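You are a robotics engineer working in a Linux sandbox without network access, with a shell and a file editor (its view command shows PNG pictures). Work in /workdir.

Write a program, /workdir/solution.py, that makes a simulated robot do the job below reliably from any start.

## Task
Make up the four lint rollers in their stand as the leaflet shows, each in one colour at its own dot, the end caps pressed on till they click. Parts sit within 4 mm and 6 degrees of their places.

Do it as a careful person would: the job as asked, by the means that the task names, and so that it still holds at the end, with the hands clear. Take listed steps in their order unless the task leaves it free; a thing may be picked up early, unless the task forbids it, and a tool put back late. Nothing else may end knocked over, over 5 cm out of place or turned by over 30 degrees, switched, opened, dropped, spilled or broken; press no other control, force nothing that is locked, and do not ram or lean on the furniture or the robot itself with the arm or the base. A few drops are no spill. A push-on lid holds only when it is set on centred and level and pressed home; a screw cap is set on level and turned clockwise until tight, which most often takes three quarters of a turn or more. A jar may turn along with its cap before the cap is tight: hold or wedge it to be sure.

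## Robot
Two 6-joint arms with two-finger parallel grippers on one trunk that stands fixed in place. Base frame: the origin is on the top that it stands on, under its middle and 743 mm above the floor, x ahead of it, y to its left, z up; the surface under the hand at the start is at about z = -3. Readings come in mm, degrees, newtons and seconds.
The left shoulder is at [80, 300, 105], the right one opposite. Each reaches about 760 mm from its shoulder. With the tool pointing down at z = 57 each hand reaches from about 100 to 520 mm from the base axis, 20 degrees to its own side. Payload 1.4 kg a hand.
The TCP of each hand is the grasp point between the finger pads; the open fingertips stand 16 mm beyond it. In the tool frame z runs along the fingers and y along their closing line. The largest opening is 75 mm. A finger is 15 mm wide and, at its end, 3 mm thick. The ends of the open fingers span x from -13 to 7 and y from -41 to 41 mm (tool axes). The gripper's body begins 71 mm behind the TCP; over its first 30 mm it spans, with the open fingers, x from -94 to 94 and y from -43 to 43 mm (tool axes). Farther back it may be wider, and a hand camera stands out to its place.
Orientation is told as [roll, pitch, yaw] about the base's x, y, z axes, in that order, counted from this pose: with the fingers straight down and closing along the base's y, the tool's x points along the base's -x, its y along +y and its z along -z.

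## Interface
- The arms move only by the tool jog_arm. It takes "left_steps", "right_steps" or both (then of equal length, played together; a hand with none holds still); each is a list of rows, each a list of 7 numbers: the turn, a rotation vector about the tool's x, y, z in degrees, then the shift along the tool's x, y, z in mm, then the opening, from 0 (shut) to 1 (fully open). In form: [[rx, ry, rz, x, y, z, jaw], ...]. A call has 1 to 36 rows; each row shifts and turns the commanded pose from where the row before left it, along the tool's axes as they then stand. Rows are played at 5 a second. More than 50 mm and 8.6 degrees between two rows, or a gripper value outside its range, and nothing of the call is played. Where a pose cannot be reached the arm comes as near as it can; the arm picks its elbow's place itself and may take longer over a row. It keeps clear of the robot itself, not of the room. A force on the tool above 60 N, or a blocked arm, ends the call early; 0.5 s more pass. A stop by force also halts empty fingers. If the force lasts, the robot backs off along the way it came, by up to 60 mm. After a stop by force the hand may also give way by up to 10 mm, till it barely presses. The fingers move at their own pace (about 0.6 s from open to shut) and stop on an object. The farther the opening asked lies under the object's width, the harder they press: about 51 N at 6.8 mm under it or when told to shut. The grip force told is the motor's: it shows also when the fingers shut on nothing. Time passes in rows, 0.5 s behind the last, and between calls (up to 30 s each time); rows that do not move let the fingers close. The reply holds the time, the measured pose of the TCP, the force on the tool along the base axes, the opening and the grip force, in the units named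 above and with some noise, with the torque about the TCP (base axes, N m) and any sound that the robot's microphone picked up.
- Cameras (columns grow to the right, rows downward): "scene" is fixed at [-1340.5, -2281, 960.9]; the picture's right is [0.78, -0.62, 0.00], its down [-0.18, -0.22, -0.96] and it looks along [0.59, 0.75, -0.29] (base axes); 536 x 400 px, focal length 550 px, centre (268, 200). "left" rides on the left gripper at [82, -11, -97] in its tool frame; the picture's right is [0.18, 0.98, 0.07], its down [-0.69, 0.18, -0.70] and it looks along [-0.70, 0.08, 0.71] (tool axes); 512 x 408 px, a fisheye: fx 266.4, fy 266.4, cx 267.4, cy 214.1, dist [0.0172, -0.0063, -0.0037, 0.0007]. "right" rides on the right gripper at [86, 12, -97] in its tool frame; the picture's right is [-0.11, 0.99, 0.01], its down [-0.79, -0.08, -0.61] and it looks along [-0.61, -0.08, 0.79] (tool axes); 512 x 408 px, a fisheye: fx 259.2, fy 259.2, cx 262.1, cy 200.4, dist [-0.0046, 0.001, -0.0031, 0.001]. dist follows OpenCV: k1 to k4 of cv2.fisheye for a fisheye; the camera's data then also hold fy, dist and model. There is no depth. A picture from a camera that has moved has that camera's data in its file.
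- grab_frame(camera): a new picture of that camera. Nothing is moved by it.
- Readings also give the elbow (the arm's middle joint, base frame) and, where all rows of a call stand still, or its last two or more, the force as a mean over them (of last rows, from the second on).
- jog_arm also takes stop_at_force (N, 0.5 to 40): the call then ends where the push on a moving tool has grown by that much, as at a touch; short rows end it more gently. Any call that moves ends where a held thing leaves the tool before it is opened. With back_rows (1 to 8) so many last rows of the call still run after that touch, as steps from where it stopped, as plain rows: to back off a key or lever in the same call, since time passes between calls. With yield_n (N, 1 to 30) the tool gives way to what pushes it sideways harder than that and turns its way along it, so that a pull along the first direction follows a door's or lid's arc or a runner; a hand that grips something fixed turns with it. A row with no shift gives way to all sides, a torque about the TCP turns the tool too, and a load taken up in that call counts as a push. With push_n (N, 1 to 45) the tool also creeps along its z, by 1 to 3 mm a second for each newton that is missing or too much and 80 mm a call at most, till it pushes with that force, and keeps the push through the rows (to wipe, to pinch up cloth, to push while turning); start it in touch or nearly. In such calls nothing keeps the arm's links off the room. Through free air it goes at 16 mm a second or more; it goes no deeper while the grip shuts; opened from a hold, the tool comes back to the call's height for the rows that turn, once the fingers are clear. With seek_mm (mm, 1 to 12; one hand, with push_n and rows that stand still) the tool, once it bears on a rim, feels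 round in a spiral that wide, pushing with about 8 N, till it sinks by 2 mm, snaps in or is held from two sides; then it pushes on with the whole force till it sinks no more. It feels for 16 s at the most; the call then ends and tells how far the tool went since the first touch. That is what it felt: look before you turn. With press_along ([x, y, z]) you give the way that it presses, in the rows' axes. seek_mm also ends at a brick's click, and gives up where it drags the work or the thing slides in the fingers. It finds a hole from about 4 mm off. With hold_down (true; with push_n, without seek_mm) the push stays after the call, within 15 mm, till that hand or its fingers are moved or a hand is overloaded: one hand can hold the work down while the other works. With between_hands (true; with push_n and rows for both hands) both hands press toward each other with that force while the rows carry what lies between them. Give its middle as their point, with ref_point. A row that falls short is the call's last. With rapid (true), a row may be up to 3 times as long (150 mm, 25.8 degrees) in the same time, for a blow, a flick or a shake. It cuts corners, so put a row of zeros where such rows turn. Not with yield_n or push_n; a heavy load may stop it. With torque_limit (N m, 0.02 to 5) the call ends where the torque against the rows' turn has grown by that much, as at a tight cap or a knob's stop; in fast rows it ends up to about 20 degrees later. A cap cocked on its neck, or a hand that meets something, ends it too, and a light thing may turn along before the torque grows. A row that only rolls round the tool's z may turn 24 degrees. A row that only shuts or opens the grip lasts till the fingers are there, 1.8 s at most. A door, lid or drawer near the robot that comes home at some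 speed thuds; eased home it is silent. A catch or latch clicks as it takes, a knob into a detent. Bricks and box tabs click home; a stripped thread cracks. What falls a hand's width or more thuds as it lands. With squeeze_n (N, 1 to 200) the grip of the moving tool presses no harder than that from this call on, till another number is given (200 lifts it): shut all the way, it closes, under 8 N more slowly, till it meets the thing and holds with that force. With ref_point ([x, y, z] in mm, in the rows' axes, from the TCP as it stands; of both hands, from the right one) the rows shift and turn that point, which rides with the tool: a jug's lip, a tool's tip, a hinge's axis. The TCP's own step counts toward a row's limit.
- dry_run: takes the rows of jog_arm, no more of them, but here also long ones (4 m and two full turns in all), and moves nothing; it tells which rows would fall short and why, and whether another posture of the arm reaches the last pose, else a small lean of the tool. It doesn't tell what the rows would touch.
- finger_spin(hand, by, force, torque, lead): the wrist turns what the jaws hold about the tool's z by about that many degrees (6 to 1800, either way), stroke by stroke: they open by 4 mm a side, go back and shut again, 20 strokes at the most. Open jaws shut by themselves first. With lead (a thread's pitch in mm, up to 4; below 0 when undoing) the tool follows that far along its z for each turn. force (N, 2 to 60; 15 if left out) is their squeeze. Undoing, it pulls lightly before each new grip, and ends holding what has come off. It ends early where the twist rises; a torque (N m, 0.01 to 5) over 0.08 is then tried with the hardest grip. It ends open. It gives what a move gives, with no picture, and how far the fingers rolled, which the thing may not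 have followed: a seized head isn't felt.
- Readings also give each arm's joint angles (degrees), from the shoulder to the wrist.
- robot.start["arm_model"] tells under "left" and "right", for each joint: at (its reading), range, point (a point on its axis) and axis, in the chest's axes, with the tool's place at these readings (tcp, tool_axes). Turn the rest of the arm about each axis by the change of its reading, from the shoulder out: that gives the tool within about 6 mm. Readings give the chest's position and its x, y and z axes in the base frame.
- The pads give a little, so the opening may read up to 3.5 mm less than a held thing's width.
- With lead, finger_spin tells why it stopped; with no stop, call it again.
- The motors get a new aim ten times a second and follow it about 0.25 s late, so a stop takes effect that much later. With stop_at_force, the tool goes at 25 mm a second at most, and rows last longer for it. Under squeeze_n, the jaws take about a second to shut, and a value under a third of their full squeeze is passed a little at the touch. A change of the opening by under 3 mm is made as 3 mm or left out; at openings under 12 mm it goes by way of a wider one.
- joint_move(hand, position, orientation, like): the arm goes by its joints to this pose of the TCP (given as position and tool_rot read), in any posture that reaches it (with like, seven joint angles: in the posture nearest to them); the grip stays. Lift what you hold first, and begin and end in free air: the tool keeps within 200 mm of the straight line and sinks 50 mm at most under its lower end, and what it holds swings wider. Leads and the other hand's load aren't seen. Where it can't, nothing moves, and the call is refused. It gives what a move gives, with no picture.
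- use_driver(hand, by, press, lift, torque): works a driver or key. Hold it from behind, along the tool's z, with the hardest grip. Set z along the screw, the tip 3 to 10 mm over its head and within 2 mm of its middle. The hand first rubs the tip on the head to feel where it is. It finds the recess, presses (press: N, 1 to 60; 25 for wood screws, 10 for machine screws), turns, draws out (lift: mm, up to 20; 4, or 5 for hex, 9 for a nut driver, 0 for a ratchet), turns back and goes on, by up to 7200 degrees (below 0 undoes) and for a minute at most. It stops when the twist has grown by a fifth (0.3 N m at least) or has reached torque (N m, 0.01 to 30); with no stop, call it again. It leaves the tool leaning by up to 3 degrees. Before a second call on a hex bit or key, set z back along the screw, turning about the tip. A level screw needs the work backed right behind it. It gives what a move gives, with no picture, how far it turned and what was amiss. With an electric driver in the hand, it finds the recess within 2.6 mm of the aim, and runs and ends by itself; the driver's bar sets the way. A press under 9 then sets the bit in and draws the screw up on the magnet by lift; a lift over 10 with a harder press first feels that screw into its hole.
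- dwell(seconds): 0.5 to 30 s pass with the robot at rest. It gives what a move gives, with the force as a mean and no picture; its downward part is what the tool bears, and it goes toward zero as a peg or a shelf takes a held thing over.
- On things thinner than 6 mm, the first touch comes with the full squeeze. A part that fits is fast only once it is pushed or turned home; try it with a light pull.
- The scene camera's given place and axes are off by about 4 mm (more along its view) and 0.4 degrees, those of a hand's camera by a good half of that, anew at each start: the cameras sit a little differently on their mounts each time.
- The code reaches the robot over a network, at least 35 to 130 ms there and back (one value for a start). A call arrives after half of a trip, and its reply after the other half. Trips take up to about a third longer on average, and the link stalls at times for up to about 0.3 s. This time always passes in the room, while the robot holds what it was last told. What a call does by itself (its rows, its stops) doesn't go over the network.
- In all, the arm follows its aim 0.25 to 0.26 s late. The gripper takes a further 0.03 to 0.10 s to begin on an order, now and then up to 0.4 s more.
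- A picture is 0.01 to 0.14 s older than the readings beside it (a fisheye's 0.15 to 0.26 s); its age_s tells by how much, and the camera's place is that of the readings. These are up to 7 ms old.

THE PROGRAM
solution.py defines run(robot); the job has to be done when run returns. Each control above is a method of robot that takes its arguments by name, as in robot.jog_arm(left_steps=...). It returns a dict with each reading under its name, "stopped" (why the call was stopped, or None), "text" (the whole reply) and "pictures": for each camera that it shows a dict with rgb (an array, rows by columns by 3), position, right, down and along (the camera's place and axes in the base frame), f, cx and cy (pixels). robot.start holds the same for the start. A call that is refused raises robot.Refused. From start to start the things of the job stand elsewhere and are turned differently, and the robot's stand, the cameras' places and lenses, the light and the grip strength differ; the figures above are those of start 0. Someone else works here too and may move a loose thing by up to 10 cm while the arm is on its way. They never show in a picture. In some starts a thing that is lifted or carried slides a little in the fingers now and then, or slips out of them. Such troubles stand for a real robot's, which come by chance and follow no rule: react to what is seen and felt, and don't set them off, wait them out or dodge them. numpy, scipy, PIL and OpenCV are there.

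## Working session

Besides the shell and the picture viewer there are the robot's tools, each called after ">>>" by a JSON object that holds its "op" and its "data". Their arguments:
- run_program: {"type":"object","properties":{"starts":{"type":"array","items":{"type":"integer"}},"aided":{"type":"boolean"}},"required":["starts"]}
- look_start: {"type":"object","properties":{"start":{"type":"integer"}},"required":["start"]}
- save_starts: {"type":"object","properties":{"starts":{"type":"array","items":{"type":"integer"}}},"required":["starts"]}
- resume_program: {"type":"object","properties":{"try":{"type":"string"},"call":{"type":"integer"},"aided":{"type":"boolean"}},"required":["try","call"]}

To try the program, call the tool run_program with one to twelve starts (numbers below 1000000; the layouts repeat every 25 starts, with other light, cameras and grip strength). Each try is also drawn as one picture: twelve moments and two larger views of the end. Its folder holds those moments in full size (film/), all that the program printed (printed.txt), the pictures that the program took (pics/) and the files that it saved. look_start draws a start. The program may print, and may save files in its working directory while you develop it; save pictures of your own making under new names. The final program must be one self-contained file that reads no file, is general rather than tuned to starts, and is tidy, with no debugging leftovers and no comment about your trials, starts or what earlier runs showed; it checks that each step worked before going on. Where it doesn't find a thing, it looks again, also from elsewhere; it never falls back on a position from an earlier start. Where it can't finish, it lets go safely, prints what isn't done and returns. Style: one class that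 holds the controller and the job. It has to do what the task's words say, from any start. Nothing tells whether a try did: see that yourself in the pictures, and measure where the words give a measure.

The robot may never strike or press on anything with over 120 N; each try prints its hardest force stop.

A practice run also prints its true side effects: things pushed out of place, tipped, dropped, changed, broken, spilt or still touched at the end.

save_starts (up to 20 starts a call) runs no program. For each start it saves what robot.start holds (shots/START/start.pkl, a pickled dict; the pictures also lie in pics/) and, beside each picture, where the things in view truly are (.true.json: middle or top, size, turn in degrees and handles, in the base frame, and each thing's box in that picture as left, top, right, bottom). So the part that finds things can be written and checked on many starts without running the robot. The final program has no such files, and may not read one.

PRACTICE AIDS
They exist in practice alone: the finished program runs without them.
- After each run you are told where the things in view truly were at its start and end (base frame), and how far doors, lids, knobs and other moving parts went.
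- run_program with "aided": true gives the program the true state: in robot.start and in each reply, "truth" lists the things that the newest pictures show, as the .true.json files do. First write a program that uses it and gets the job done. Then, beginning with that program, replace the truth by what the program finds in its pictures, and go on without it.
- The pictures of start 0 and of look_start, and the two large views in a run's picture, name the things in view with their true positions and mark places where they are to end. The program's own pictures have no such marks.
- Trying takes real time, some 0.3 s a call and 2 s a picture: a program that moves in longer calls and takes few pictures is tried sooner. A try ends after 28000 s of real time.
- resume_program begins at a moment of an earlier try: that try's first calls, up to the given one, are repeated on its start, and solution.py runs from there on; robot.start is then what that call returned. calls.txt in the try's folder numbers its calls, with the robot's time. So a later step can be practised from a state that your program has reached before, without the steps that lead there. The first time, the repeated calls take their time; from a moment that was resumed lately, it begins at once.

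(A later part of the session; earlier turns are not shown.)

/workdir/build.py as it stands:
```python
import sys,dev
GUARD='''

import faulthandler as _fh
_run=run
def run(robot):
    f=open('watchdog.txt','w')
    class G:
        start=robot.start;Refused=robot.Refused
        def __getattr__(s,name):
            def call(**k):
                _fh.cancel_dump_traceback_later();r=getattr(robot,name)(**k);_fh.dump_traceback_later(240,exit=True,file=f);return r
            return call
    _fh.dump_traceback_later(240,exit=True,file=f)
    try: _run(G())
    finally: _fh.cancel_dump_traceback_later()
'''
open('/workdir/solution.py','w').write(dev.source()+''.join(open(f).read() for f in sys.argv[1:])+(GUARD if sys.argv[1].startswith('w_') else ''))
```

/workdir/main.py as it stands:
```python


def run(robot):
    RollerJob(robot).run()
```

View /workdir/tmp/a.png

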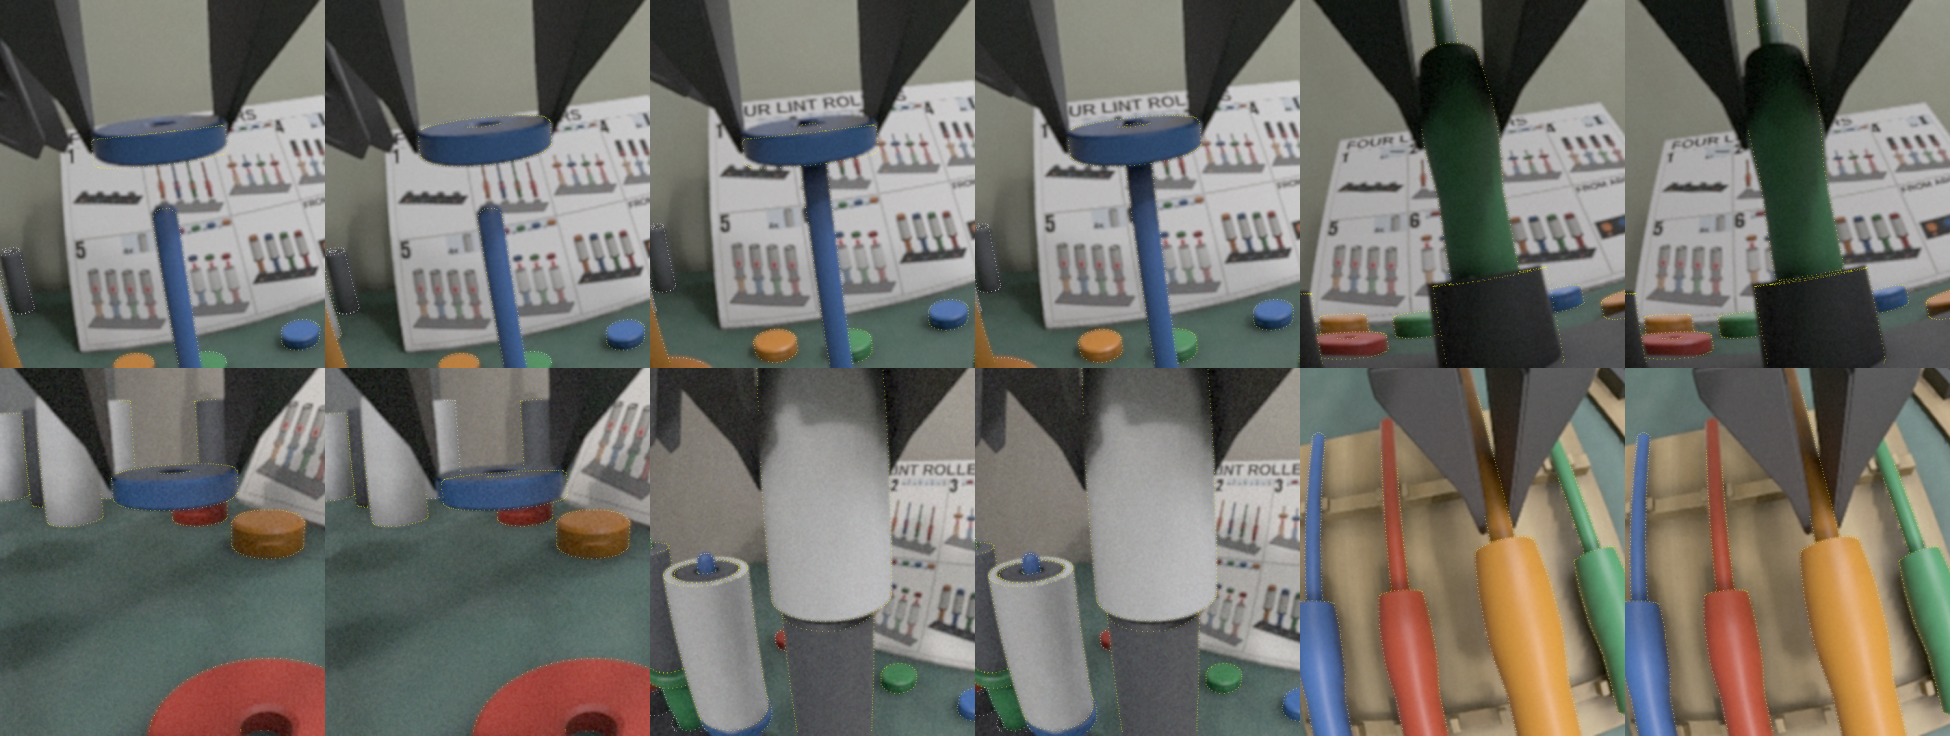

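```bash
cd /workdir && ls && wc -l src/*.py main.py && cat mk.sh && cat w_dev.py | head -120
```

```text
base.py
build.py
cam0.py
dev.py
e1.py
ed.py
fake.py
kfit.py
kfit2.py
kin0.py
lay.py
main.py
mk.sh
mont.py
ortho.py
pics
runs
sfm.py
shots
show.py
slides.py
smoke.py
solution.py
src
start0
t1.py
t10.py
t11.py
t12.py
t13.py
t14.py
t15.py
t16.py
t17.py
t18.py
t19.py
t2.py
t20.py
t21.py
t22.py
t23.py
t24.py
t25.py
t26.py
t3.py
t4.py
t5.py
t6.py
t7.py
t8.py
t9.py
tmp
tt.sh
w_dev.py
w_fr.py
w_guard.py
w_lag.py
w_survey.py
zoom.py
   327 src/a_geometry.py
   323 src/b_vision.py
   451 src/c_belief.py
   309 src/d_motion.py
   198 src/e_plan.py
   274 src/f_job.py
     4 main.py
  1886 total
#!/bin/bash
# mk.sh [run_start call] : build the logging version, optionally resuming from a checkpoint
cd /workdir; python build.py w_dev.py
[ -n "$1" ] && sed -i "s#RESUME=None#RESUME='/workdir/runs/$1/c$(printf %04d $2).pkl'#" solution.py
[ -n "$1" ] && python -c "import base64,zlib;print('CKPT=%r'%base64.b64encode(zlib.compress(open('runs/$1/c%04d.pkl'%$2,'rb').read())))" >> solution.py
[ -n "$SB" ] && sed -i "s#SETBACKS=3;#SETBACKS=$SB;#" solution.py
python -c "import solution" && grep -o "SETBACKS=[0-9]*;.*" solution.py

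import pickle,time,traceback,os
np.set_printoptions(precision=2,suppress=True,linewidth=200)
DR=[];SETBACKS=3;RESUME=None
class Proxy:
    def __init__(s,robot): s.r=robot;s.n=0;s.start=robot.start;s.Refused=robot.Refused
    def __getattr__(s,name):
        def call(**k):
            s.n+=1;r=getattr(s.r,name)(**k)
            extra=[l for l in r['text'].split('\n') if l and not l.startswith(('t:','left_','right_','chest','left joints','right joints','stops so'))] if name!='grab_frame' else []
            if extra: P('  !!',name,*extra)
            return r
        return call
def P(*a): print(RB.n,*a,file=LOG,flush=True)
def nm(t): return t.colour[0]+t.kind+(str(t.slot//6%4) if t.colour=='grey' else '')
class Dev(RollerJob):
    def picture(s,arm):
        pic=s.robot.grab_frame(camera=arm.hand)['pictures'][arm.hand];rb=s.robot;s.robot=Record(grab_frame=lambda camera:{'pictures':{camera:pic}})
        v=super().picture(arm);s.robot=rb;v.n=RB.n
        if len(SV)<22 and not RESUME:
            SV.append(dict(h=arm.hand,r=s.reading,pic=pic,slack=arm.slack))
            if len(SV)==22: pickle.dump(dict(log=SV,start=RB.start),open('log.pkl','wb'))
        else: pickle.dump((s.state(False),arm.hand,pic),open('v%04d.pkl'%RB.n,'wb'))
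        return v
    def state(s,full=True): return {k:v for k,v in vars(s).items() if k!='robot' and (full or k!='bare')}
    def survey(s):
        if RESUME:
            return
        super().survey();P('SURVEY bench %.1f scale %.3f'%(s.bench,s.scale),'missing',[nm(t) for t in s.things if not t.rest])
    def study(s,v):
        super().study(v);h=[a.held for a in s.arms.values() if a.held]
        P('  look',v.arm.hand,'seen',sum(x is True for x in v.seen.values()),'missed',*[nm(t) for t in s.things if v.seen.get(t.slot) is False],
          *([('| held',v.seen[h[0].slot]),h[0].p,h[0].R[:,2]] if h else []));return v
    def carry_out(s,m):
        pickle.dump(s.state(),open('c%04d.pkl'%RB.n,'wb'))
        P('MOVE t=%.0f real=%.0f'%(s.reading['t'],time.time()-T0),nm(m.thing),m.arm.hand,m.seat.name or m.seat.place,'merit %.1f lean %.0f h %.0f slide %d'%(m.merit,angle_between(m.picking.R[:,2],-Z),m.picking.p[2],m.placing.slide),m.thing.p.round(),m.placing.postures[0].round())
        try: super().carry_out(m)
        except RuntimeError as e: P('SETBACK',e,[f.name for f in traceback.extract_tb(e.__traceback__)]);raise
        P(' placed',*s.offset_from(m.seat,m.thing),'tilt %.1f'%angle_between(s.pose(m.thing)[1][:,2],Z))
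    def drive(s,arm,path,free=True):
        q0=arm.q.copy();super().drive(arm,path,free);DR.append((RB.n,arm.hand,arm.held and arm.held.kind,free,q0,path[-1]-s.joint_errors(arm,path[-1]),arm.command.copy(),arm.q.copy()))
    def push_down(s,arm):
        s.pushing=True;r=super().push_down(arm);s.pushing=False;return r
    def press_on(s,cap):
        pickle.dump(s.state(),open('c%04d.pkl'%RB.n,'wb'));P('PRESS',cap.colour)
        try: super().press_on(cap)
        except RuntimeError as e: P('SETBACK',e,[f.name for f in traceback.extract_tb(e.__traceback__)]);raise
    def play(s,arm,*a,**k):
        super().play(arm,*a,**k)
        if getattr(s,'pushing',0): p,R=s.read_pose(arm.hand);P('   push',(p+R@FINGERTIPS).round(1),s.reading[arm.hand+'_contact_force'],(arm.command-arm.q).round(1),arm.command[3].round())
    def set_jaws(s,arm,*a):
        super().set_jaws(arm,*a);P(' jaws',np.array(a),arm.opening,s.reading[arm.hand+'_gripper_force'])
    def glide(s,arm,p,R,*a,**k):
        super().glide(arm,p,R,*a,**k);P('   glide',p.round(1),'err',(s.pose(arm)[0]-p).round(1),'F',s.reading[arm.hand+'_contact_force'])
    def offset_from(s,seat,thing):
        r=super().offset_from(seat,thing);P('    over mouth %.1f'%(r[0]-seat.entry),r[1][:2]);return r
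def run(robot):
    global RB,LOG,SV,T0
    RB,LOG,SV,T0=Proxy(robot),open('log.txt','w'),[],time.time()
    if RESUME:
        import base64,zlib
        j=Dev.__new__(Dev);j.robot=RB;vars(j).update(pickle.loads(zlib.decompress(base64.b64decode(CKPT))));RB.n=int(RESUME[-8:-4])
        for t in j.things: vars(t).setdefault('home',False)
        P('RESUME',[j.read_pose(h)[0]-robot.start[h+'_position'] for h in SIDE if h+'_position' in robot.start])
    else: j=Dev(RB)
    try: j.run() if hasattr(j,'run') else j.work()
    except Exception as e: P(traceback.format_exc());print('EXC',repr(e))
    pickle.dump(j.state(),open('c%04d.pkl'%RB.n,'wb'));pickle.dump(DR,open('drives.pkl','wb'));P('END real=%.0f'%(time.time()-T0))
```

```bash
cd /workdir && cat src/f_job.py
```

```text
    # ------------------------------------------------------------------------------------------ handling a part

    def watch(self, thing):
        """Look with both cameras. True if one sees the thing, False if it is missing, None if neither can tell."""
        seen = [self.look(arm).seen.get(thing.slot) for arm in sorted(self.arms.values(), key=lambda arm: not arm.held)]
        return True if True in seen else False if False in seen else None

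    def stand_by(self, arm, seat, placing, postures):
        """Take the other arm out of the way of this one's postures, to where it sees the seat from the side."""
        other = self.arms[OTHER[arm.hand]]
        mouth, heading = self.seat_pose(seat)[0] + Z * seat.entry, np.cross(placing.R[:, 1], Z)
        if not self.viewpoint(other, mouth, 210, 25, heading, np.vstack([postures, placing.postures, arm.q])):
            self.withdraw(other)

    def pick_up(self, arm, thing, picking):
        """Take a part from where it rests, looking at it on the way in, and lift it."""
        def grasp(back):
            p, R = self.pose(thing)
            return p + R @ (picking.p - back * picking.R[:, 2]), R @ picking.R

        planned, hover = grasp(0)[0], grasp(BACK_OFF[thing.kind])
        self.attempt = arm, picking.postures[0]
        arm.jaw = min(picking.width + GRASP_ROOM, FULL_OPENING)
        self.travel(arm, joint_angles(arm.hand, *hover))
        for back, tolerance in ((14, 2.5), (0, 1.1)):
            seen = self.study(self.still_picture(arm)).seen[thing.slot]
            if seen is False or (back and not seen) or length(grasp(0)[0] - planned) > 10:
                thing.missed += not seen
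                self.glide(arm, *hover)
                raise RuntimeError(f"the {thing.colour} {thing.kind} is not where it was")
            if not self.settle(arm, *grasp(back), tolerance):
                self.glide(arm, *hover)
                raise RuntimeError(f"the hand does not get to the {thing.colour} {thing.kind}")
        self.set_jaws(arm, 0, SQUEEZE[thing.kind])
        if abs(arm.opening + 1 - picking.width) > 5:
            self.set_jaws(arm, picking.width + GRASP_ROOM)
            self.loosen(thing, 3)
            self.glide(arm, *hover)
            raise RuntimeError(f"the fingers did not close on the {thing.colour} {thing.kind}")
        if picking.R[2, 0] > 0:
            thing.p, thing.R = thing.p + thing.R[:, 2] * HEIGHT[thing.kind] * self.scale, thing.R @ turn(0, 180)
        arm.held, arm.width, arm.origin = thing, picking.width, self.present_seat(thing)
        self.put(thing, "held", arm, *self.pose(thing), np.full(6, 0.2))
        self.loosen(thing, 1.2)
        thing.p[1] -= (thing.p - thing.R[:, 2] * (thing.p @ thing.R[:, 2]))[1]
        p, R = self.pose(arm)
        self.glide(arm, p + Z * LIFT, R)
        self.check_hold(arm)

    def check_hold(self, arm):
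        """Measure how a part sits in the fingers, where it may have slid down or along its axis."""
        def support(p):
            thing.p = p
            fit = self.fit_outline(view, thing, 1.5)
            return fit.support if fit else 0

        thing, view = arm.held, self.still_picture(arm)
        places = [thing.p] + [thing.p - way * slide for way in (thing.R[:, 2], self.pose(arm)[1][2])
                              for slide in np.arange(5, 0.15 * HEIGHT[thing.kind] + 10, 5)]
        supports = np.array([support(p) for p in places])
        slid = supports.max() > max(supports[0] + 0.06, 0.45)
        thing.p = places[supports.argmax() if slid else 0]
        for times in (2 if slid else 0.5, 3, 5):
            self.loosen(thing, times)
            if self.study(view).seen[thing.slot]:
                break
            view = self.still_picture(arm)

    def carrying_pose(self, arm, seat, placing, height, offset=0):
        """The tool pose that puts the held part upright on a seat's axis, this far above the seat."""
        p, R = self.seat_pose(seat)
        axes = align(placing.R @ arm.held.R[:, 2], R[:, 2]) @ placing.R
        return p + R[:, 2] * height + offset - axes @ arm.held.p, axes

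    def offset_from(self, seat, thing):
        """How far a part's foot is above a seat, and its way off the seat's axis."""
        p, R = self.seat_pose(seat)
        offset = self.pose(thing)[0] - p
        return offset @ R[:, 2], offset - R[:, 2] * (offset @ R[:, 2])

    def engage(self, arm, seat, placing):
        """Line the held part up over the mouth of its seat and start it; where it catches, lift it and try again."""
        thing, bias = arm.held, np.zeros(3)
        play, depth = LINE_UP[thing.kind], min(seat.entry, 11)
        for attempt in range(14):
            self.glide(arm, *self.carrying_pose(arm, seat, placing, seat.entry + 9))
            if attempt:
                self.check_hold(arm)
            self.play(arm, [arm.command])
            if self.watch(thing) is False and attempt < 2:
                continue
            probe = turn(2, 137.5 * attempt) @ X * 0.5 * play * np.sqrt(max(attempt - 1, 0))
            for hop in range(7):
                self.glide(arm, *self.carrying_pose(arm, seat, placing, seat.entry + 11, 4 * placing.R[:, 1]))
                self.glide(arm, *self.carrying_pose(arm, seat, placing, seat.entry + 3, probe + bias))
                miss = self.offset_from(seat, thing)[1] - probe
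                if length(miss) < play * (1 + hop / 6):
                    break
                bias = np.clip(bias - 0.5 * miss, -3, 3)
            p, R = self.pose(arm)
            way = self.offset_from(seat, thing)[0] - seat.entry + depth
            self.glide(arm, p - way * self.seat_pose(seat)[1][:, 2], R, step=4, free=False)
            self.shake(seat)
            if self.offset_from(seat, thing)[0] < seat.entry - 0.4 * depth:
                self.watch(thing)
                height, aside = self.offset_from(seat, thing)
                if height < seat.entry - 0.4 * depth and length(aside) < 3.5:
                    return
        self.glide(arm, *self.carrying_pose(arm, seat, placing, seat.entry + ARRIVAL[thing.kind]))
        raise RuntimeError(f"the {thing.colour} {thing.kind} does not go on")

    def shake(self, seat):
        """What carries a seat may have shifted when it was touched."""
        self.loosen(self.stand, 0.15)
        for thing in self.located() if seat.rest == "threaded" else []:
            if thing is seat.parent or thing.parent is seat.parent:
                self.loosen(thing, 0.5)

    def set_down(self, arm, seat):
        """Bring the held part to a seat, lower it, let go and see that it sits there."""
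        thing = arm.held
        placing = self.placing_as_held(arm, seat)
        if placing.merit == -np.inf:
            raise RuntimeError(f"the {thing.colour} {thing.kind} can't be brought to its seat as it is held")
        self.attempt = arm, placing.postures[0]
        arrival = self.carrying_pose(arm, seat, placing, seat.entry + ARRIVAL[thing.kind])
        self.travel(arm, joint_angles(arm.hand, *arrival))
        self.check_hold(arm)
        if seat.entry:
            if self.arms[OTHER[arm.hand]].watched is None:
                self.stand_by(arm, seat, placing, arm.q)
            self.engage(arm, seat, placing)
        height = self.offset_from(seat, thing)[0]
        for goal in np.linspace(height, placing.slide - 1, 2 + int(abs(height - placing.slide) / 30))[1:]:
            self.glide(arm, *self.carrying_pose(arm, seat, placing, goal), step=8, free=False)
        self.set_jaws(arm, arm.width + RELEASE_ROOM)
        arm.held = None
        self.put(thing, seat.rest, seat.parent, *self.seat_pose(seat), LANDING[seat.rest])
        thing.seat = seat.name
        self.shake(seat)
        p, R = self.pose(arm)
        self.glide(arm, p - R[:, 2] * BACK_OFF[thing.kind], R)
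        self.play(arm, [arm.command])
        if not self.watch(thing) or abs(self.offset_from(seat, thing)[0]) > 3.5:
            raise RuntimeError(f"the {thing.colour} {thing.kind} does not sit in its seat")

    def push_down(self, arm):
        """Push straight down with the fingertips, harder and harder till there is a click; True if there was one."""
        def fingertips():
            p, R = self.read_pose(arm.hand)
            return p + R @ FINGERTIPS

        spot, chain, rest = fingertips(), arm_chain(arm.hand, arm.q), arm.command
        steering, commands, self.clicked = np.zeros(3), [rest], False
        try:
            for force in PUSHES:
                commands.append(rest + deflection(chain, spot, steering - Z * force))
                self.play(arm, np.linspace(*commands[-2:], 3)[1:])
                drift = (fingertips() - spot) * [1, 1, 0]
                if self.clicked or length(drift) > 14:
                    break
                steering -= 0.25 * drift
        except RuntimeError:
            commands = [rest]
        self.play(arm, commands[::-1])
        return self.clicked

    def press_on(self, cap):
        """Press a cap home with the shut fingertips on its middle."""
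        def over_cap(height):
            p, R = self.pose(cap)
            return p + R[:, 2] * HEIGHT["cap"] * self.scale + Z * height - pressing.R @ FINGERTIPS, pressing.R

        seat = self.seat(*cap.seat)
        arm, pressing = self.best_pressing(cap)
        self.attempt = arm, pressing.postures[0]
        self.stand_by(arm, seat, pressing, arm.q)
        arm.jaw = 0
        self.travel(arm, joint_angles(arm.hand, *over_cap(28)))
        self.study(self.still_picture(arm))
        self.glide(arm, *over_cap(10))
        self.play(arm, [arm.command])
        if not self.watch(cap):
            raise RuntimeError(f"the {cap.colour} cap is not on its roller")
        if not self.settle(arm, *over_cap(4), 1.0, FINGERTIPS):
            raise RuntimeError(f"the fingertips do not get to the {cap.colour} cap")
        self.glide(arm, *over_cap(-3), free=False)
        cap.home = self.push_down(arm)
        self.glide(arm, *over_cap(28), free=False)
        self.shake(seat)
        self.covariance[cap.slot + 2, cap.slot + 2] += 9
        self.play(arm, [arm.command])
        self.watch(cap)
        if not cap.home:
            raise RuntimeError(f"the {cap.colour} cap did not click")

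    # ------------------------------------------------------------------------------------------ the whole job

    def lacking(self, kind):
        """The colours of the rollers that don't have their part of this kind yet."""
        return [colour for colour in COLOURS
                if not self.occupant(kind, colour) or self.occupant(kind, colour).colour not in (colour, "grey")]

    def loose_caps(self):
        return [thing for thing in self.things if thing.kind == "cap" and thing.seat and not thing.home]

    def carry_out(self, move):
        self.stand_by(move.arm, move.seat, move.placing, move.picking.postures)
        self.pick_up(move.arm, move.thing, move.picking)
        self.set_down(move.arm, move.seat)

    def put_back(self, arm):
        """Free a hand after a setback: set down what it still holds, or note that this has slipped out."""
        thing = arm.held
        if arm.opening < arm.width - 6:
            arm.held = None
            self.put(thing, "lying", None, self.pose(thing)[0] * [1, 1, 0], np.eye(3), np.ones(6))
            thing.missed = 2
            return
        for seat in [arm.origin] + self.spare_seats(thing):
            if self.placing_as_held(arm, seat).merit > -np.inf:
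                self.set_down(arm, seat)
                return
        raise RuntimeError(f"there is no place to set down the {thing.colour} {thing.kind}")

    def inspect(self):
        """Look at each roller once more; True if nothing is missing from any."""
        for colour in COLOURS:
            self.look_at(self.seat_pose(self.seat("core", colour))[0] + Z * 60)
        return all(thing.missed < 2 for thing in self.things)

    def work(self):
        """Fit the parts in the leaflet's order, and take up again after each setback."""
        self.survey()
        setbacks = 0
        for _ in range(70):
            self.attempt = None
            try:
                for arm in self.arms.values():
                    if arm.held:
                        self.put_back(arm)
                self.search()
                kind = next((kind for kind in ORDER if self.lacking(kind)), None)
                if self.loose_caps():
                    self.press_on(self.loose_caps()[0])
                elif kind:
                    self.carry_out(self.next_move(kind, self.lacking(kind)))
                elif self.inspect():
                    return
            except (RuntimeError, self.robot.Refused) as setback:
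                print("Setback:", setback)
                if self.attempt:
                    self.attempt[0].failures.append(self.attempt[1])
                setbacks += 1
                if setbacks > SETBACKS:
                    raise

    def run(self):
        """Do the job; in any case end with the hands empty and clear, and tell what isn't done."""
        try:
            self.work()
        except (RuntimeError, self.robot.Refused) as error:
            print("Stopped:", error)
        for arm in 2 * list(self.arms.values()):
            try:
                if arm.held:
                    self.put_back(arm)
                self.withdraw(arm)
            except (RuntimeError, self.robot.Refused) as error:
                print("While clearing away:", error)
        undone = [f"no {kind} at {', '.join(self.lacking(kind))}" for kind in ORDER if self.lacking(kind)]
        undone += [f"the {cap.colour} cap has not clicked" for cap in self.loose_caps()]
        print("Not done: " + "; ".join(undone) if undone else "All four rollers are made up.")
```

```bash
cd /workdir && cat src/c_belief.py
```

```text
# ---------------------------------------------------------------------------------------------------- the job

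# An arm's errors: joint offsets, sag for each N m, backlash, what differs with each posture, the camera's mount.
OFFSET, SAG, BACKLASH, PLAY, MOUNT = (slice(6 * i, 6 * i + 6) for i in range(5))
ARM_ERRORS = np.array([[0, 0, 0, 0, 0, 0], [0, 0.04, 0.08, 0.35, 0.3, 0.3], [0.11, 0, 0, 0.13, 0.11, 0.08],
                       [0, 0, 0, 0, 0, 0], [0, 0, 0, 0, 0, 0]]).ravel()
ARM_SPREAD = np.array([[0.5, 0.4, 0.4, 1.5, 1.8, 2.2], [0, 0.02, 0.03, 0.1, 0.2, 0.3], [0.04, 0, 0, 0.04, 0.04, 0.04],
                       [0.11, 0.04, 0.05, 0.1, 0.1, 0.11], [2.5, 2.5, 2.5, 0.25, 0.25, 0.25]]).ravel()
BENCH, SCALE = 60, 61

# How much a thing may shift and turn when it is brushed, by how it rests.
GIVE = {"standing": [2, 2, 0.02, 0.02, 0.02, 0.7], "lying": [2, 2, 0.7, 0.7, 0.7, 1.5],
        "held": [1.5, 0.3, 1.5, 0.5, 3, 0.5], "socketed": [0.5, 0.5, 0.05, 0.8, 0.8, 0],
        "threaded": [0.5, 0.5, 0.1, 0.5, 0.5, 0]}
LANDING = {"standing": [1.5, 1.5, 9, 0.02, 0.02, 0], "lying": [3, 3, 2, 1.5, 1.5, 2],
           "socketed": [0.8, 0.8, 2, 1.2, 1.2, 0], "threaded": [0.6, 0.6, 2, 0.5, 0.5, 0]}

# For each kind of part, in the leaflet's order: the height of its seat, how far above that it starts to engage, how
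# much higher it arrives, how well it has to be lined up, how far it may slide down by itself, how far the fingers
# back off from it and how hard they hold it.
ORDER = ("handle", "ring", "core", "refill", "cap")
SEAT_HEIGHT = dict(zip(ORDER, (11.8, 91, 101.5, 101.3, 205.2)))
ENTRY = dict(zip(ORDER, (29.4, 120, 109.5, 99.9, 5.8)))
ARRIVAL = dict(zip(ORDER, (22, 22, 18, 28, 18)))
LINE_UP = dict(zip(ORDER, (1.2, 1.1, 1.1, 0.7, 0.9)))
SLIDES = dict(zip(ORDER, ([0, 10, 16], [10, 20, 30, 40, 50], [0, 20, 40], [0, 20, 40], [0])))
BACK_OFF = dict(zip(ORDER, (50, 50, 65, 65, 35)))
SQUEEZE = dict(zip(ORDER, (35, 30, 25, 18, 30)))
WEIGHT = dict(zip(ORDER, (0.3, 0.12, 0.3, 0.3, 0.12)))
PUSHES = np.arange(4, 53, 4.0)
GRASP_ROOM, RELEASE_ROOM, LIFT, EASY, SETBACKS, WORK_WIDTH = 22, 16, 46, 2.2, 16, 1240

# The first pictures: the arm's swing to its own side, the tool's reach and height, its tilt and its turn.
SURVEY = ((0, 310, 160, 0, 15), (33, 290, 160, 0, -20), (35, 185, 160, 0, 5), (-3, 175, 160, 0, 15),
          (-42, 175, 160, 0, 0), (-72, 200, 160, 0, -10), (-70, 300, 160, 0, -15), (-58, 370, 165, 5, 25),
          (-38, 280, 160, 0, -15), (-30, 270, 225, 22, 10), (-24, 380, 170, 8, 20))
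SEARCH = [(x, y, 0) for y in (120, 280, -30, -190, 400, -380, -540) for x in (120, 280, 440, 590)
          if x < 500 or y > 0]

# Directions in the tool frame in which a hand camera sees past its own fingers.
GLANCES = unit(np.array([[-0.45, 0, 1], [-0.45, -0.45, 1], [-0.45, 0.45, 1], [-0.9, 0, 1]]))


class RollerJob:
    """Controls both arms, keeps track of the parts and makes up the rollers."""

    def __init__(self, robot):
        self.robot = robot
        self.reading = robot.start
        self.random = np.random.default_rng(0)
        self.arms = {}
        for index, hand in enumerate(SIDE):
            p, R = self.read_pose(hand)
            picture = robot.start["pictures"][hand]
            axes = Rotation.from_matrix(np.column_stack([picture[key] for key in ("right", "down", "along")]))
            self.arms[hand] = Record(
                kind="arm", hand=hand, slot=index * len(ARM_ERRORS), errors=ARM_ERRORS.copy(), held=None,
                mount=(R.T @ (picture["position"] - p), R.T @ axes.as_matrix()), q=joint_angles(hand, p, R),
                opening=FULL_OPENING, jaw=FULL_OPENING, aim=None, command=None, slack=np.zeros(6), watched=None,
                palettes=[], failures=[], lag=LAG.copy(), lag_covariance=LAG_SPREAD[:, None] ** 2 * np.eye(4))
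        self.bench, self.scale, self.clicked, self.attempt = -3.0, 1.0, False, None
        self.covariance = np.diag(np.r_[ARM_SPREAD, ARM_SPREAD, 6, 0.06] ** 2)
        self.things, self.boxes, self.trays, self.stand, self.bare = [], [], [], None, None

    # ------------------------------------------------------------------------------------------ what is believed

    def read_pose(self, hand):
        R = Rotation.from_euler("xyz", self.reading[hand + "_tool_rot"], degrees=True).as_matrix()
        return np.array(self.reading[hand + "_position"]), R @ TOOL_DOWN

    def take_reading(self, reading):
        """Adopt a reply's readings. What was known of an arm's errors in its last posture fades as it moves."""
        self.reading = reading
        for arm in self.arms.values():
            q = joint_angles(arm.hand, *self.read_pose(arm.hand))
            moved = np.where(np.abs(q - arm.q).max() > 0.15, q - arm.q, 0)
            kept, span = np.exp(-length(moved) / 10), slice(arm.slot + PLAY.start, arm.slot + PLAY.stop)
            arm.errors[PLAY] *= kept
            self.covariance[span] *= kept
            self.covariance[:, span] *= kept
            self.covariance[span, span] += np.diag(ARM_SPREAD[PLAY] ** 2) * (1 - kept ** 2)
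            arm.slack = np.clip(arm.slack + moved / 0.13, -1, 1)
            arm.q, arm.opening = q, reading[arm.hand + "_opening"]

    @staticmethod
    def error_weights(arm, q):
        """How much each of an arm's joint errors counts in a posture."""
        torques = gravity_torques(arm_chain(arm.hand, q))
        return np.array([np.ones(6), torques, np.clip(torques / 0.06 - arm.slack, -1, 1), np.ones(6)])

    def joint_errors(self, arm, q):
        return np.sum(self.error_weights(arm, q) * arm.errors[:MOUNT.start].reshape(4, 6), 0)

    def pose(self, body):
        """The believed pose of an arm's tool or of a thing; None stands for the base."""
        if body is None:
            return np.zeros(3), np.eye(3)
        if body.kind == "arm":
            chain = arm_chain(body.hand, body.q + self.joint_errors(body, body.q))
            return chain.p, chain.R
        p, R = self.pose(body.parent)
        return p + R @ body.p, R @ body.R

    @staticmethod
    def camera_mount(arm):
        error = arm.errors[MOUNT]
        return arm.mount[0] + error[:3], rotation(error[3:]) @ arm.mount[1]

    def place_view(self, view):
        """Give a picture the believed pose of its camera."""
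        (p, R), mount = self.pose(view.arm), self.camera_mount(view.arm)
        view.p, view.R = p + R @ mount[0], R @ mount[1]

    def sensitivity(self, body, point):
        """How a point on an arm's tool or on a thing shifts and turns with each value of the filter."""
        if body is None:
            return np.zeros((6, len(self.covariance)))
        if body.kind == "arm":
            M = self.sensitivity(None, point)
            jacobian = arm_jacobian(arm_chain(body.hand, body.q + self.joint_errors(body, body.q)), point)
            M[:, body.slot:body.slot + MOUNT.start] = np.tile(jacobian, 4) * self.error_weights(body, body.q).ravel()
            return M
        M = self.sensitivity(body.parent, point)
        M[:, body.slot:body.slot + 6] = twist_map(self.pose(body)[0], self.pose(body.parent)[1], point)
        return M

    def seen_sensitivity(self, view, thing):
        """The same for a thing as a camera sees it, with the kit's scale as a seventh row."""
        point, mount = self.pose(thing)[0], view.arm.slot + MOUNT.start
        M = self.sensitivity(thing, point) - self.sensitivity(view.arm, point)
        M[:, mount:mount + 6] -= twist_map(view.p, self.pose(view.arm)[1], point)
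        return np.vstack([M, np.eye(len(self.covariance))[SCALE]])

    def forget(self, slot, spread):
        span = slice(slot, slot + len(spread))
        self.covariance[span] = self.covariance[:, span] = 0
        self.covariance[span, span] = np.diag(np.square(spread))

    @staticmethod
    def give(thing):
        """The ways, as columns, in which a thing may shift and turn by itself; a held one turns about the TCP."""
        return twist_map(thing.p * (thing.rest != "held"), np.eye(3), thing.p) * GIVE[thing.rest]

    def loosen(self, thing, times=1.0):
        span = slice(thing.slot, thing.slot + 6)
        self.covariance[span, span] += self.give(thing) @ self.give(thing).T * times ** 2

    def surprise(self, H, miss, noise):
        return miss @ np.linalg.solve(H @ self.covariance @ H.T + noise, miss)

    def correct(self, H, miss, noise):
        """One step of the Kalman filter."""
        gain = np.linalg.solve(H @ self.covariance @ H.T + noise, H @ self.covariance).T
        step = gain @ miss
        self.covariance -= gain @ H @ self.covariance
        self.covariance = (self.covariance + self.covariance.T) / 2
        self.bench += step[BENCH]
        self.scale += step[SCALE]
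        for arm in self.arms.values():
            arm.errors += step[arm.slot:arm.slot + len(ARM_ERRORS)]
        for thing in self.things:
            thing.p = thing.p + step[thing.slot:thing.slot + 3]
            thing.R = rotation(step[thing.slot + 3:thing.slot + 6]) @ thing.R

    def put(self, thing, rest, parent, p, R, spread):
        """Believe that a thing rests this way on a parent, at about this pose in the base frame."""
        origin, axes = self.pose(parent)
        thing.rest, thing.parent, thing.p, thing.R, thing.missed = rest, parent, axes.T @ (p - origin), axes.T @ R, 0
        thing.seat, thing.home = None, False
        self.forget(thing.slot, spread)
        if rest == "standing":
            H = np.zeros((1, len(self.covariance)))
            H[0, thing.slot + 2], H[0, BENCH] = 1, -1
            self.correct(H, np.array([self.bench - thing.p[2]]), np.array([[0.01]]))

    def add_thing(self, kind, colour):
        thing = Record(kind=kind, colour=colour, slot=len(self.covariance), rest=None, parent=None, p=np.zeros(3),
                       R=np.eye(3), seat=None, home=False, missed=0)
        self.covariance = np.pad(self.covariance, (0, 6))
        self.things.append(thing)
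        return thing

    def located(self):
        """The things whose place is known; the rollers' parts are lost along with their stand."""
        return [thing for thing in self.things if thing.rest and (self.stand.rest or not thing.seat)]

    # ------------------------------------------------------------------------------------------ seeing

    def visible(self, view, thing, points):
        """Which points of a thing neither the robot nor another thing hides in a picture."""
        clear = sample(view.lit, pixels_of(view, points), cv2.INTER_NEAREST) > 0
        for arm in self.arms.values():
            p, R = self.pose(arm)
            for corners in gripper_pieces(arm.opening):
                clear &= ~hidden_by_piece(corners, (view.p - p) @ R, (points - p) @ R, 0 if thing is arm.held else 2)
            balls = HAND_BALLS[:0] if arm is view.arm else gripper_balls(0, arm.mount[0])[:-2 * len(FINGER_BALLS)]
            centres, radii = arm_balls(arm.hand, arm.q[None], balls)
            clear &= ~hidden_by_balls(centres[0], radii, view.p, points)
        for centre, R, half in self.boxes:
            eye, local = (view.p - centre) @ R + X * half, (points - centre) @ R + X * half
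            crossing = eye + (local - eye) * eye[0] / (eye[0] - local[:, :1])
            clear &= (local[:, 0] * eye[0] > 0) | (np.abs(crossing) > half).any(1)
        for other in self.located():
            if other is not thing:
                p, R = self.pose(other)
                eye, local = (view.p - p) @ R / self.scale, (points - p) @ R / self.scale
                for profile, place, _ in solids_of(other):
                    half = profile.max(0) * [1, 0.5]
                    near = clear & hidden_by_balls((place + Z * half[1])[None], length(half) + 9, eye, local)
                    if near.any():
                        clear[near] = ~hidden_by_solid(profile, eye - place, local[near] - place)
        return clear

    def expected_edges(self, view, thing, change):
        """The visible outline of a thing whose pose and scale are changed a little, and how it moves with them."""
        p, R = self.pose(thing)
        p, R, scale = p + change[:3], rotation(change[3:6]) @ R, self.scale + change[6]
        eye, rows = (view.p - p) @ R / scale, []
        for profile, place, tint in solids_of(thing):
            spacing = max(1.6, length(eye - place - Z * profile[:, 1].mean()) * 3 / view.lens["f"])
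            points, tangents, outward, creases = outline(profile, eye - place, spacing, tint == "grey")
            across = unit(np.cross(tangents, points + place - eye))
            across *= np.sign(np.sum(across * outward, 1))[:, None]
            open_view = ~hidden_by_solid(profile, eye - place, points + 0.15 * across)
            rows.append(np.column_stack([(points + place) @ R.T * scale + p, tangents @ R.T, across @ R.T, creases,
                                         np.full(len(points), TINTS.index(tint))])[open_view])
        rows = np.vstack(rows)
        whole = len(rows)
        rows = rows[self.visible(view, thing, rows[:, :3])]
        points = rows[:, :3]
        pixels = pixels_of(view, points)
        rates = np.stack([(pixels_of(view, points + 0.01 * axis) - pixels) / 0.01 for axis in (X, Y, Z)], -1)
        normals = unit(np.einsum("nij,nj->ni", rates, rows[:, 3:6]))[:, ::-1] * [1, -1]
        normals *= np.sign(np.einsum("ni,nij,nj->n", normals, rates, rows[:, 6:9]))[:, None]
        pull = np.einsum("ni,nij->nj", normals, rates)
        jacobian = np.column_stack([pull, np.cross(points - p, pull) * DEGREE, np.sum(pull * (points - p), 1) / scale])
        return Record(points=points, pixels=pixels, normals=normals, jacobian=jacobian, creases=rows[:, 9] > 0,
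                      tints=rows[:, 10].astype(int), share=len(rows) / max(whole, 1))

    def fit_outline(self, view, thing, slack):
        """Lay a thing's outline onto a picture. Gives how much of it is found and what that measures; else None."""
        H = self.seen_sensitivity(view, thing)
        give = H[:, thing.slot:thing.slot + 6] @ self.give(thing) * slack
        values, vectors = np.linalg.eigh(H @ self.covariance @ H.T + give @ give.T)
        root = 1.5 * vectors * np.sqrt(np.maximum(values, 0))
        change = np.zeros(7)
        for attempt in range(4):
            edge = self.expected_edges(view, thing, root @ change)
            if len(edge.pixels) < 14:
                return None
            jacobian = edge.jacobian @ root
            reach = 3 if attempt else int(np.clip(2 * np.percentile(length(jacobian), 90), 3, 30))
            offsets, merit = edge_candidates(view, edge, reach)
            offsets += (jacobian @ change)[:, None]
            starts = change + np.vstack([np.zeros(7), self.random.normal(0, 0.7, (2 * reach - 6, 7))])
            before = change
            change, offsets, weights = match_edges(jacobian, offsets, merit, starts,
                                                   np.geomspace(max(reach / 3.5, 1.3), 0.6, 7))
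            if np.abs(jacobian @ (change - before)).max() < 1.5:
                break
        found = weights > 0.17
        precision = weights * found / 0.3 ** 2 * min(1, 50 / max(found.sum(), 1))
        girth, heights = length(edge.jacobian[:, :3]), edge.points @ self.pose(thing)[1][:, 2]
        flaws = [0.2 * ~edge.creases, 0.15 * edge.normals, 0.03 * girth, 0.002 * girth * (heights - heights.mean())]
        A = np.column_stack([edge.jacobian, offsets, *flaws])
        normal = A.T * precision @ A + np.diag([0] * 8 + [1] * 5)
        normal -= normal[:, 8:] @ np.linalg.solve(normal[8:, 8:], normal[8:])
        values, vectors = np.linalg.eigh(normal[:7, :7])
        values, vectors = values[values > 1e-4], vectors[:, values > 1e-4]
        rows = (vectors * np.sqrt(values)).T
        floor = rows * [0.1, 0.1, 0.1, 0.05, 0.05, 0.05, 0.002]
        support = min(found.mean(), 2 * np.mean(found & own_paint(view, edge, offsets - jacobian @ before)))
        return Record(support=support, count=found.sum(), share=edge.share, edge=edge, found=found,
                      measurement=(rows @ H, vectors.T @ normal[:7, 7] / np.sqrt(values),
                                   np.eye(len(rows)) + floor @ floor.T))

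    def track(self, view, thing, slacks=(0.3, 3.0)):
        """Refine the belief by a thing's outline. True if it is seen, False if it is missing, None if out of view."""
        self.place_view(view)
        p, R = self.pose(thing)
        ends = np.array([p + R @ (place + Z * height) * self.scale for profile, place, _ in solids_of(thing)
                         for height in np.linspace(0, profile[:, 1].max(), 4)])
        if not sample(view.lit, pixels_of(view, ends)).any() or length(ends - view.p).min() > 520:
            return None
        for slack in slacks:
            fit = self.fit_outline(view, thing, slack)
            if fit is None or fit.share < 0.25:
                return None
            sure = fit.support > 0.62 and fit.share > 0.45 and fit.count > 22
            if fit.support > 0.45 and fit.count > 11 and self.surprise(*fit.measurement) < 30:
                break
            if sure and slack > 1:
                self.loosen(thing, slack)
                break
        else:
            painted = thing.colour in COLOURS and own_paint(view, self.expected_edges(view, thing, np.zeros(7))).mean()
            if fit.share < 0.6 or len(fit.found) < 30 or painted > 0.5:
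                return None
            thing.missed += 1
            return False
        H, miss, noise = fit.measurement
        self.correct(H, miss, noise * max(1, self.surprise(H, miss, noise) / 12) ** 2)
        thing.missed = 0
        return True

    def picture(self, arm):
        view = develop(self.robot.grab_frame(camera=arm.hand)["pictures"][arm.hand], self.camera_mount(arm),
                       arm.opening, arm.palettes)
        view.arm, view.reading, view.slack = arm, self.reading, arm.slack
        self.place_view(view)
        return view

    def study(self, view):
        """Track all things in a picture, those that are best known first, and note what was seen of each."""
        things = sorted(self.located(), key=lambda thing: np.trace(self.covariance[thing.slot:, thing.slot:][:3, :3]))
        view.seen = {thing.slot: self.track(view, thing) for thing in things}
        self.place_view(view)
        return view

    def look(self, arm):
        return self.study(self.picture(arm))

    def revisit(self, views):
        """Yield earlier pictures, each with the arms believed to stand as they then did."""
        now, slacks = self.reading, [arm.slack for arm in self.arms.values()]
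        for view in views:
            self.take_reading(view.reading)
            view.arm.slack = view.slack
            self.place_view(view)
            yield view
        self.take_reading(now)
        for arm, slack in zip(self.arms.values(), slacks):
            arm.slack = slack

    # ------------------------------------------------------------------------------------------ finding the parts

    def rough_calibration(self, views):
        """Find the arms' joint offsets and the bench's height from the coloured discs that several pictures show."""
        blobs = [blob for view in views for blob in round_blobs(view)]
        arms = list(self.arms.values())
        for tolerance in (40, 15):
            groups = [best for best, *_ in gather_blobs(blobs, self.bench, tolerance).values() if len(best.blobs) > 1]
            if len(groups) < 3:
                return
            heights = np.array([group.place[2] - self.bench for group in groups])
            sights = {arm.hand: [] for arm in arms}
            for view in self.revisit(views):
                q = view.arm.q + self.joint_errors(view.arm, view.arm.q) - view.arm.errors[OFFSET]
                sights[view.arm.hand] += [[i, *q, *view.arm.mount[1] @ pixel_rays(view.lens, blob.centre)]
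                                          for i, group in enumerate(groups) for blob in group.blobs
                                          if blob.view is view]

            def misses(x):
                places = np.column_stack([x[19:].reshape(-1, 2), heights + x[18]])
                out = [[(x[18] + 3) / 6]]
                for arm, errors in zip(arms, x[:18].reshape(2, 9)):
                    rows = np.array(sights[arm.hand]).reshape(-1, 10)
                    chain = arm_chain(arm.hand, rows[:, 1:7] + errors[:6])
                    lines = np.einsum("ni,nij->nj", places[rows[:, 0].astype(int)] - chain.p, chain.R)
                    out += [(unit(lines - arm.mount[0] - errors[6:]) - rows[:, 7:]).ravel() / 0.006,
                            errors / np.r_[ARM_SPREAD[OFFSET], ARM_SPREAD[MOUNT][:3]]]
                return np.concatenate(out)

            start = np.r_[np.zeros(18), self.bench, np.ravel([group.place[:2] for group in groups])]
            x = least_squares(misses, start, loss="soft_l1", f_scale=1.5, x_scale="jac", max_nfev=60).x
            self.bench = x[18]
            for arm, errors in zip(arms, x[:18].reshape(2, 9)):
                arm.errors[OFFSET], arm.errors[MOUNT][:3] = errors[:6], errors[6:]
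                if len(sights[arm.hand]) > 10:
                    self.forget(arm.slot, np.minimum(ARM_SPREAD[OFFSET], 0.5))
            list(self.revisit(views))
        self.forget(BENCH, [2.0])

    def find_stand(self, views, groups):
        """Place the stand by its row of four dots; the sockets are on the side where its plate is wider."""
        dots = row_of_dots(groups)
        if dots is None:
            return
        middle = dots.mean(0)
        along = unit(np.linalg.svd(dots - middle)[2][0] * [1, 1, 0])
        shares, _ = tint_shares(views, middle[2])
        plate = [sample(shares["bench"], (dots + side * 40 * np.cross(Z, along) - BENCH_GRID[0, 0])[:, 1::-1] / CELL)
                 for side in (1, -1)]
        along *= 1 if plate[0].sum() > plate[1].sum() else -1
        if self.stand.order is None:
            self.scale = np.ptp(dots @ along) / (3 * SOCKET_PITCH)
            self.forget(SCALE, [0.01])
        self.stand.order = [COLOURS[i] for i in np.argsort(dots @ along)]
        R = np.column_stack([along, np.cross(Z, along), Z])
        foot = middle * [1, 1, 0] + Z * self.bench - R[:, 1] * DOT_ROW * self.scale
        self.put(self.stand, "standing", None, foot, R, [3, 3, 9, 0.02, 0.02, 1])

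    def confirm(self, thing, rest, p, R, views):
        """Try a place for a missing thing, and keep it only if its outline shows there in the pictures."""
        spread = [3, 3, 9, 0.02, 0.02, 0] if rest == "standing" else [4, 4, 2, 1.5, 1.5, 2]
        self.put(thing, rest, None, p, R, spread)
        nearest = sorted(views, key=lambda view: length(view.p - p))[:8]
        fits = [self.fit_outline(view, thing, 0) for view in self.revisit(nearest)]
        supports = [fit.support for fit in fits if fit and fit.share > 0.5]
        if not supports or np.median(supports) < (0.66 if thing.colour == "grey" else 0.55):
            thing.rest = None
        return bool(thing.rest)

    def vacant(self, place):
        """Whether a place lies in the robot's part of the bench and is taken by nothing that is known."""
        point = place[None] * [1, 1, 0] + Z * (self.bench + 5)
        return abs(place[1]) < WORK_WIDTH / 2 and all(distance(point, *shape)[0] > 8 for arm in self.arms.values()
                                                      for distance, shape, _ in self.surroundings(arm).shapes)

    def find_missing(self, views):
        """Search pictures for all things whose place isn't known."""
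        missing = [thing for thing in self.things if not thing.rest]
        groups = gather_blobs([blob for view in self.revisit(views) for blob in round_blobs(view)], self.bench, 12)
        if not self.stand.rest:
            self.find_stand(views, groups)
        for thing in missing:
            for group in groups.get((thing.kind, thing.colour), []):
                if self.confirm(thing, "standing", group.place * [1, 1, 0] + Z * self.bench, np.eye(3), views):
                    break
        for height in (25, 12):
            handles = [thing for thing in missing if thing.kind == "handle" and not thing.rest]
            shares = tint_shares(views, self.bench + height * self.scale)[0] if handles else None
            for thing in handles:
                line = lying_handle(shares[thing.colour], self.scale)
                if line:
                    foot = line[0] + Z * (self.bench + height * self.scale)
                    self.confirm(thing, "lying", foot, align(Z, line[1]), views)
        if any(thing.colour == "grey" for thing in missing):
            for kind, foot in upright_tubes(views, self.bench, self.scale):
                spare = [thing for thing in missing if thing.kind == kind and not thing.rest]
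                if spare and self.vacant(foot):
                    self.confirm(spare[0], "standing", foot, np.eye(3), views)
        for thing in missing:
            for foot, axis in [] if thing.rest or thing.colour != "grey" else lying_tubes(
                    views, thing.kind, self.bench, self.scale):
                if self.vacant(foot + 50 * axis) and self.confirm(thing, "lying", foot, align(Z, axis), views):
                    break
        found = [thing for thing in missing if thing.rest]
        for view in self.revisit(views):
            for thing in found:
                self.track(view, thing, slacks=(0,))
        for thing in found:
            thing.missed = 0

    def list_parts(self):
        self.stand = self.add_thing("stand", "black")
        self.stand.order = None
        for kind in ("ring", "cap", "handle", "core", "refill"):
            for colour in COLOURS:
                self.add_thing(kind, "grey" if kind in ("core", "refill") else colour)
```

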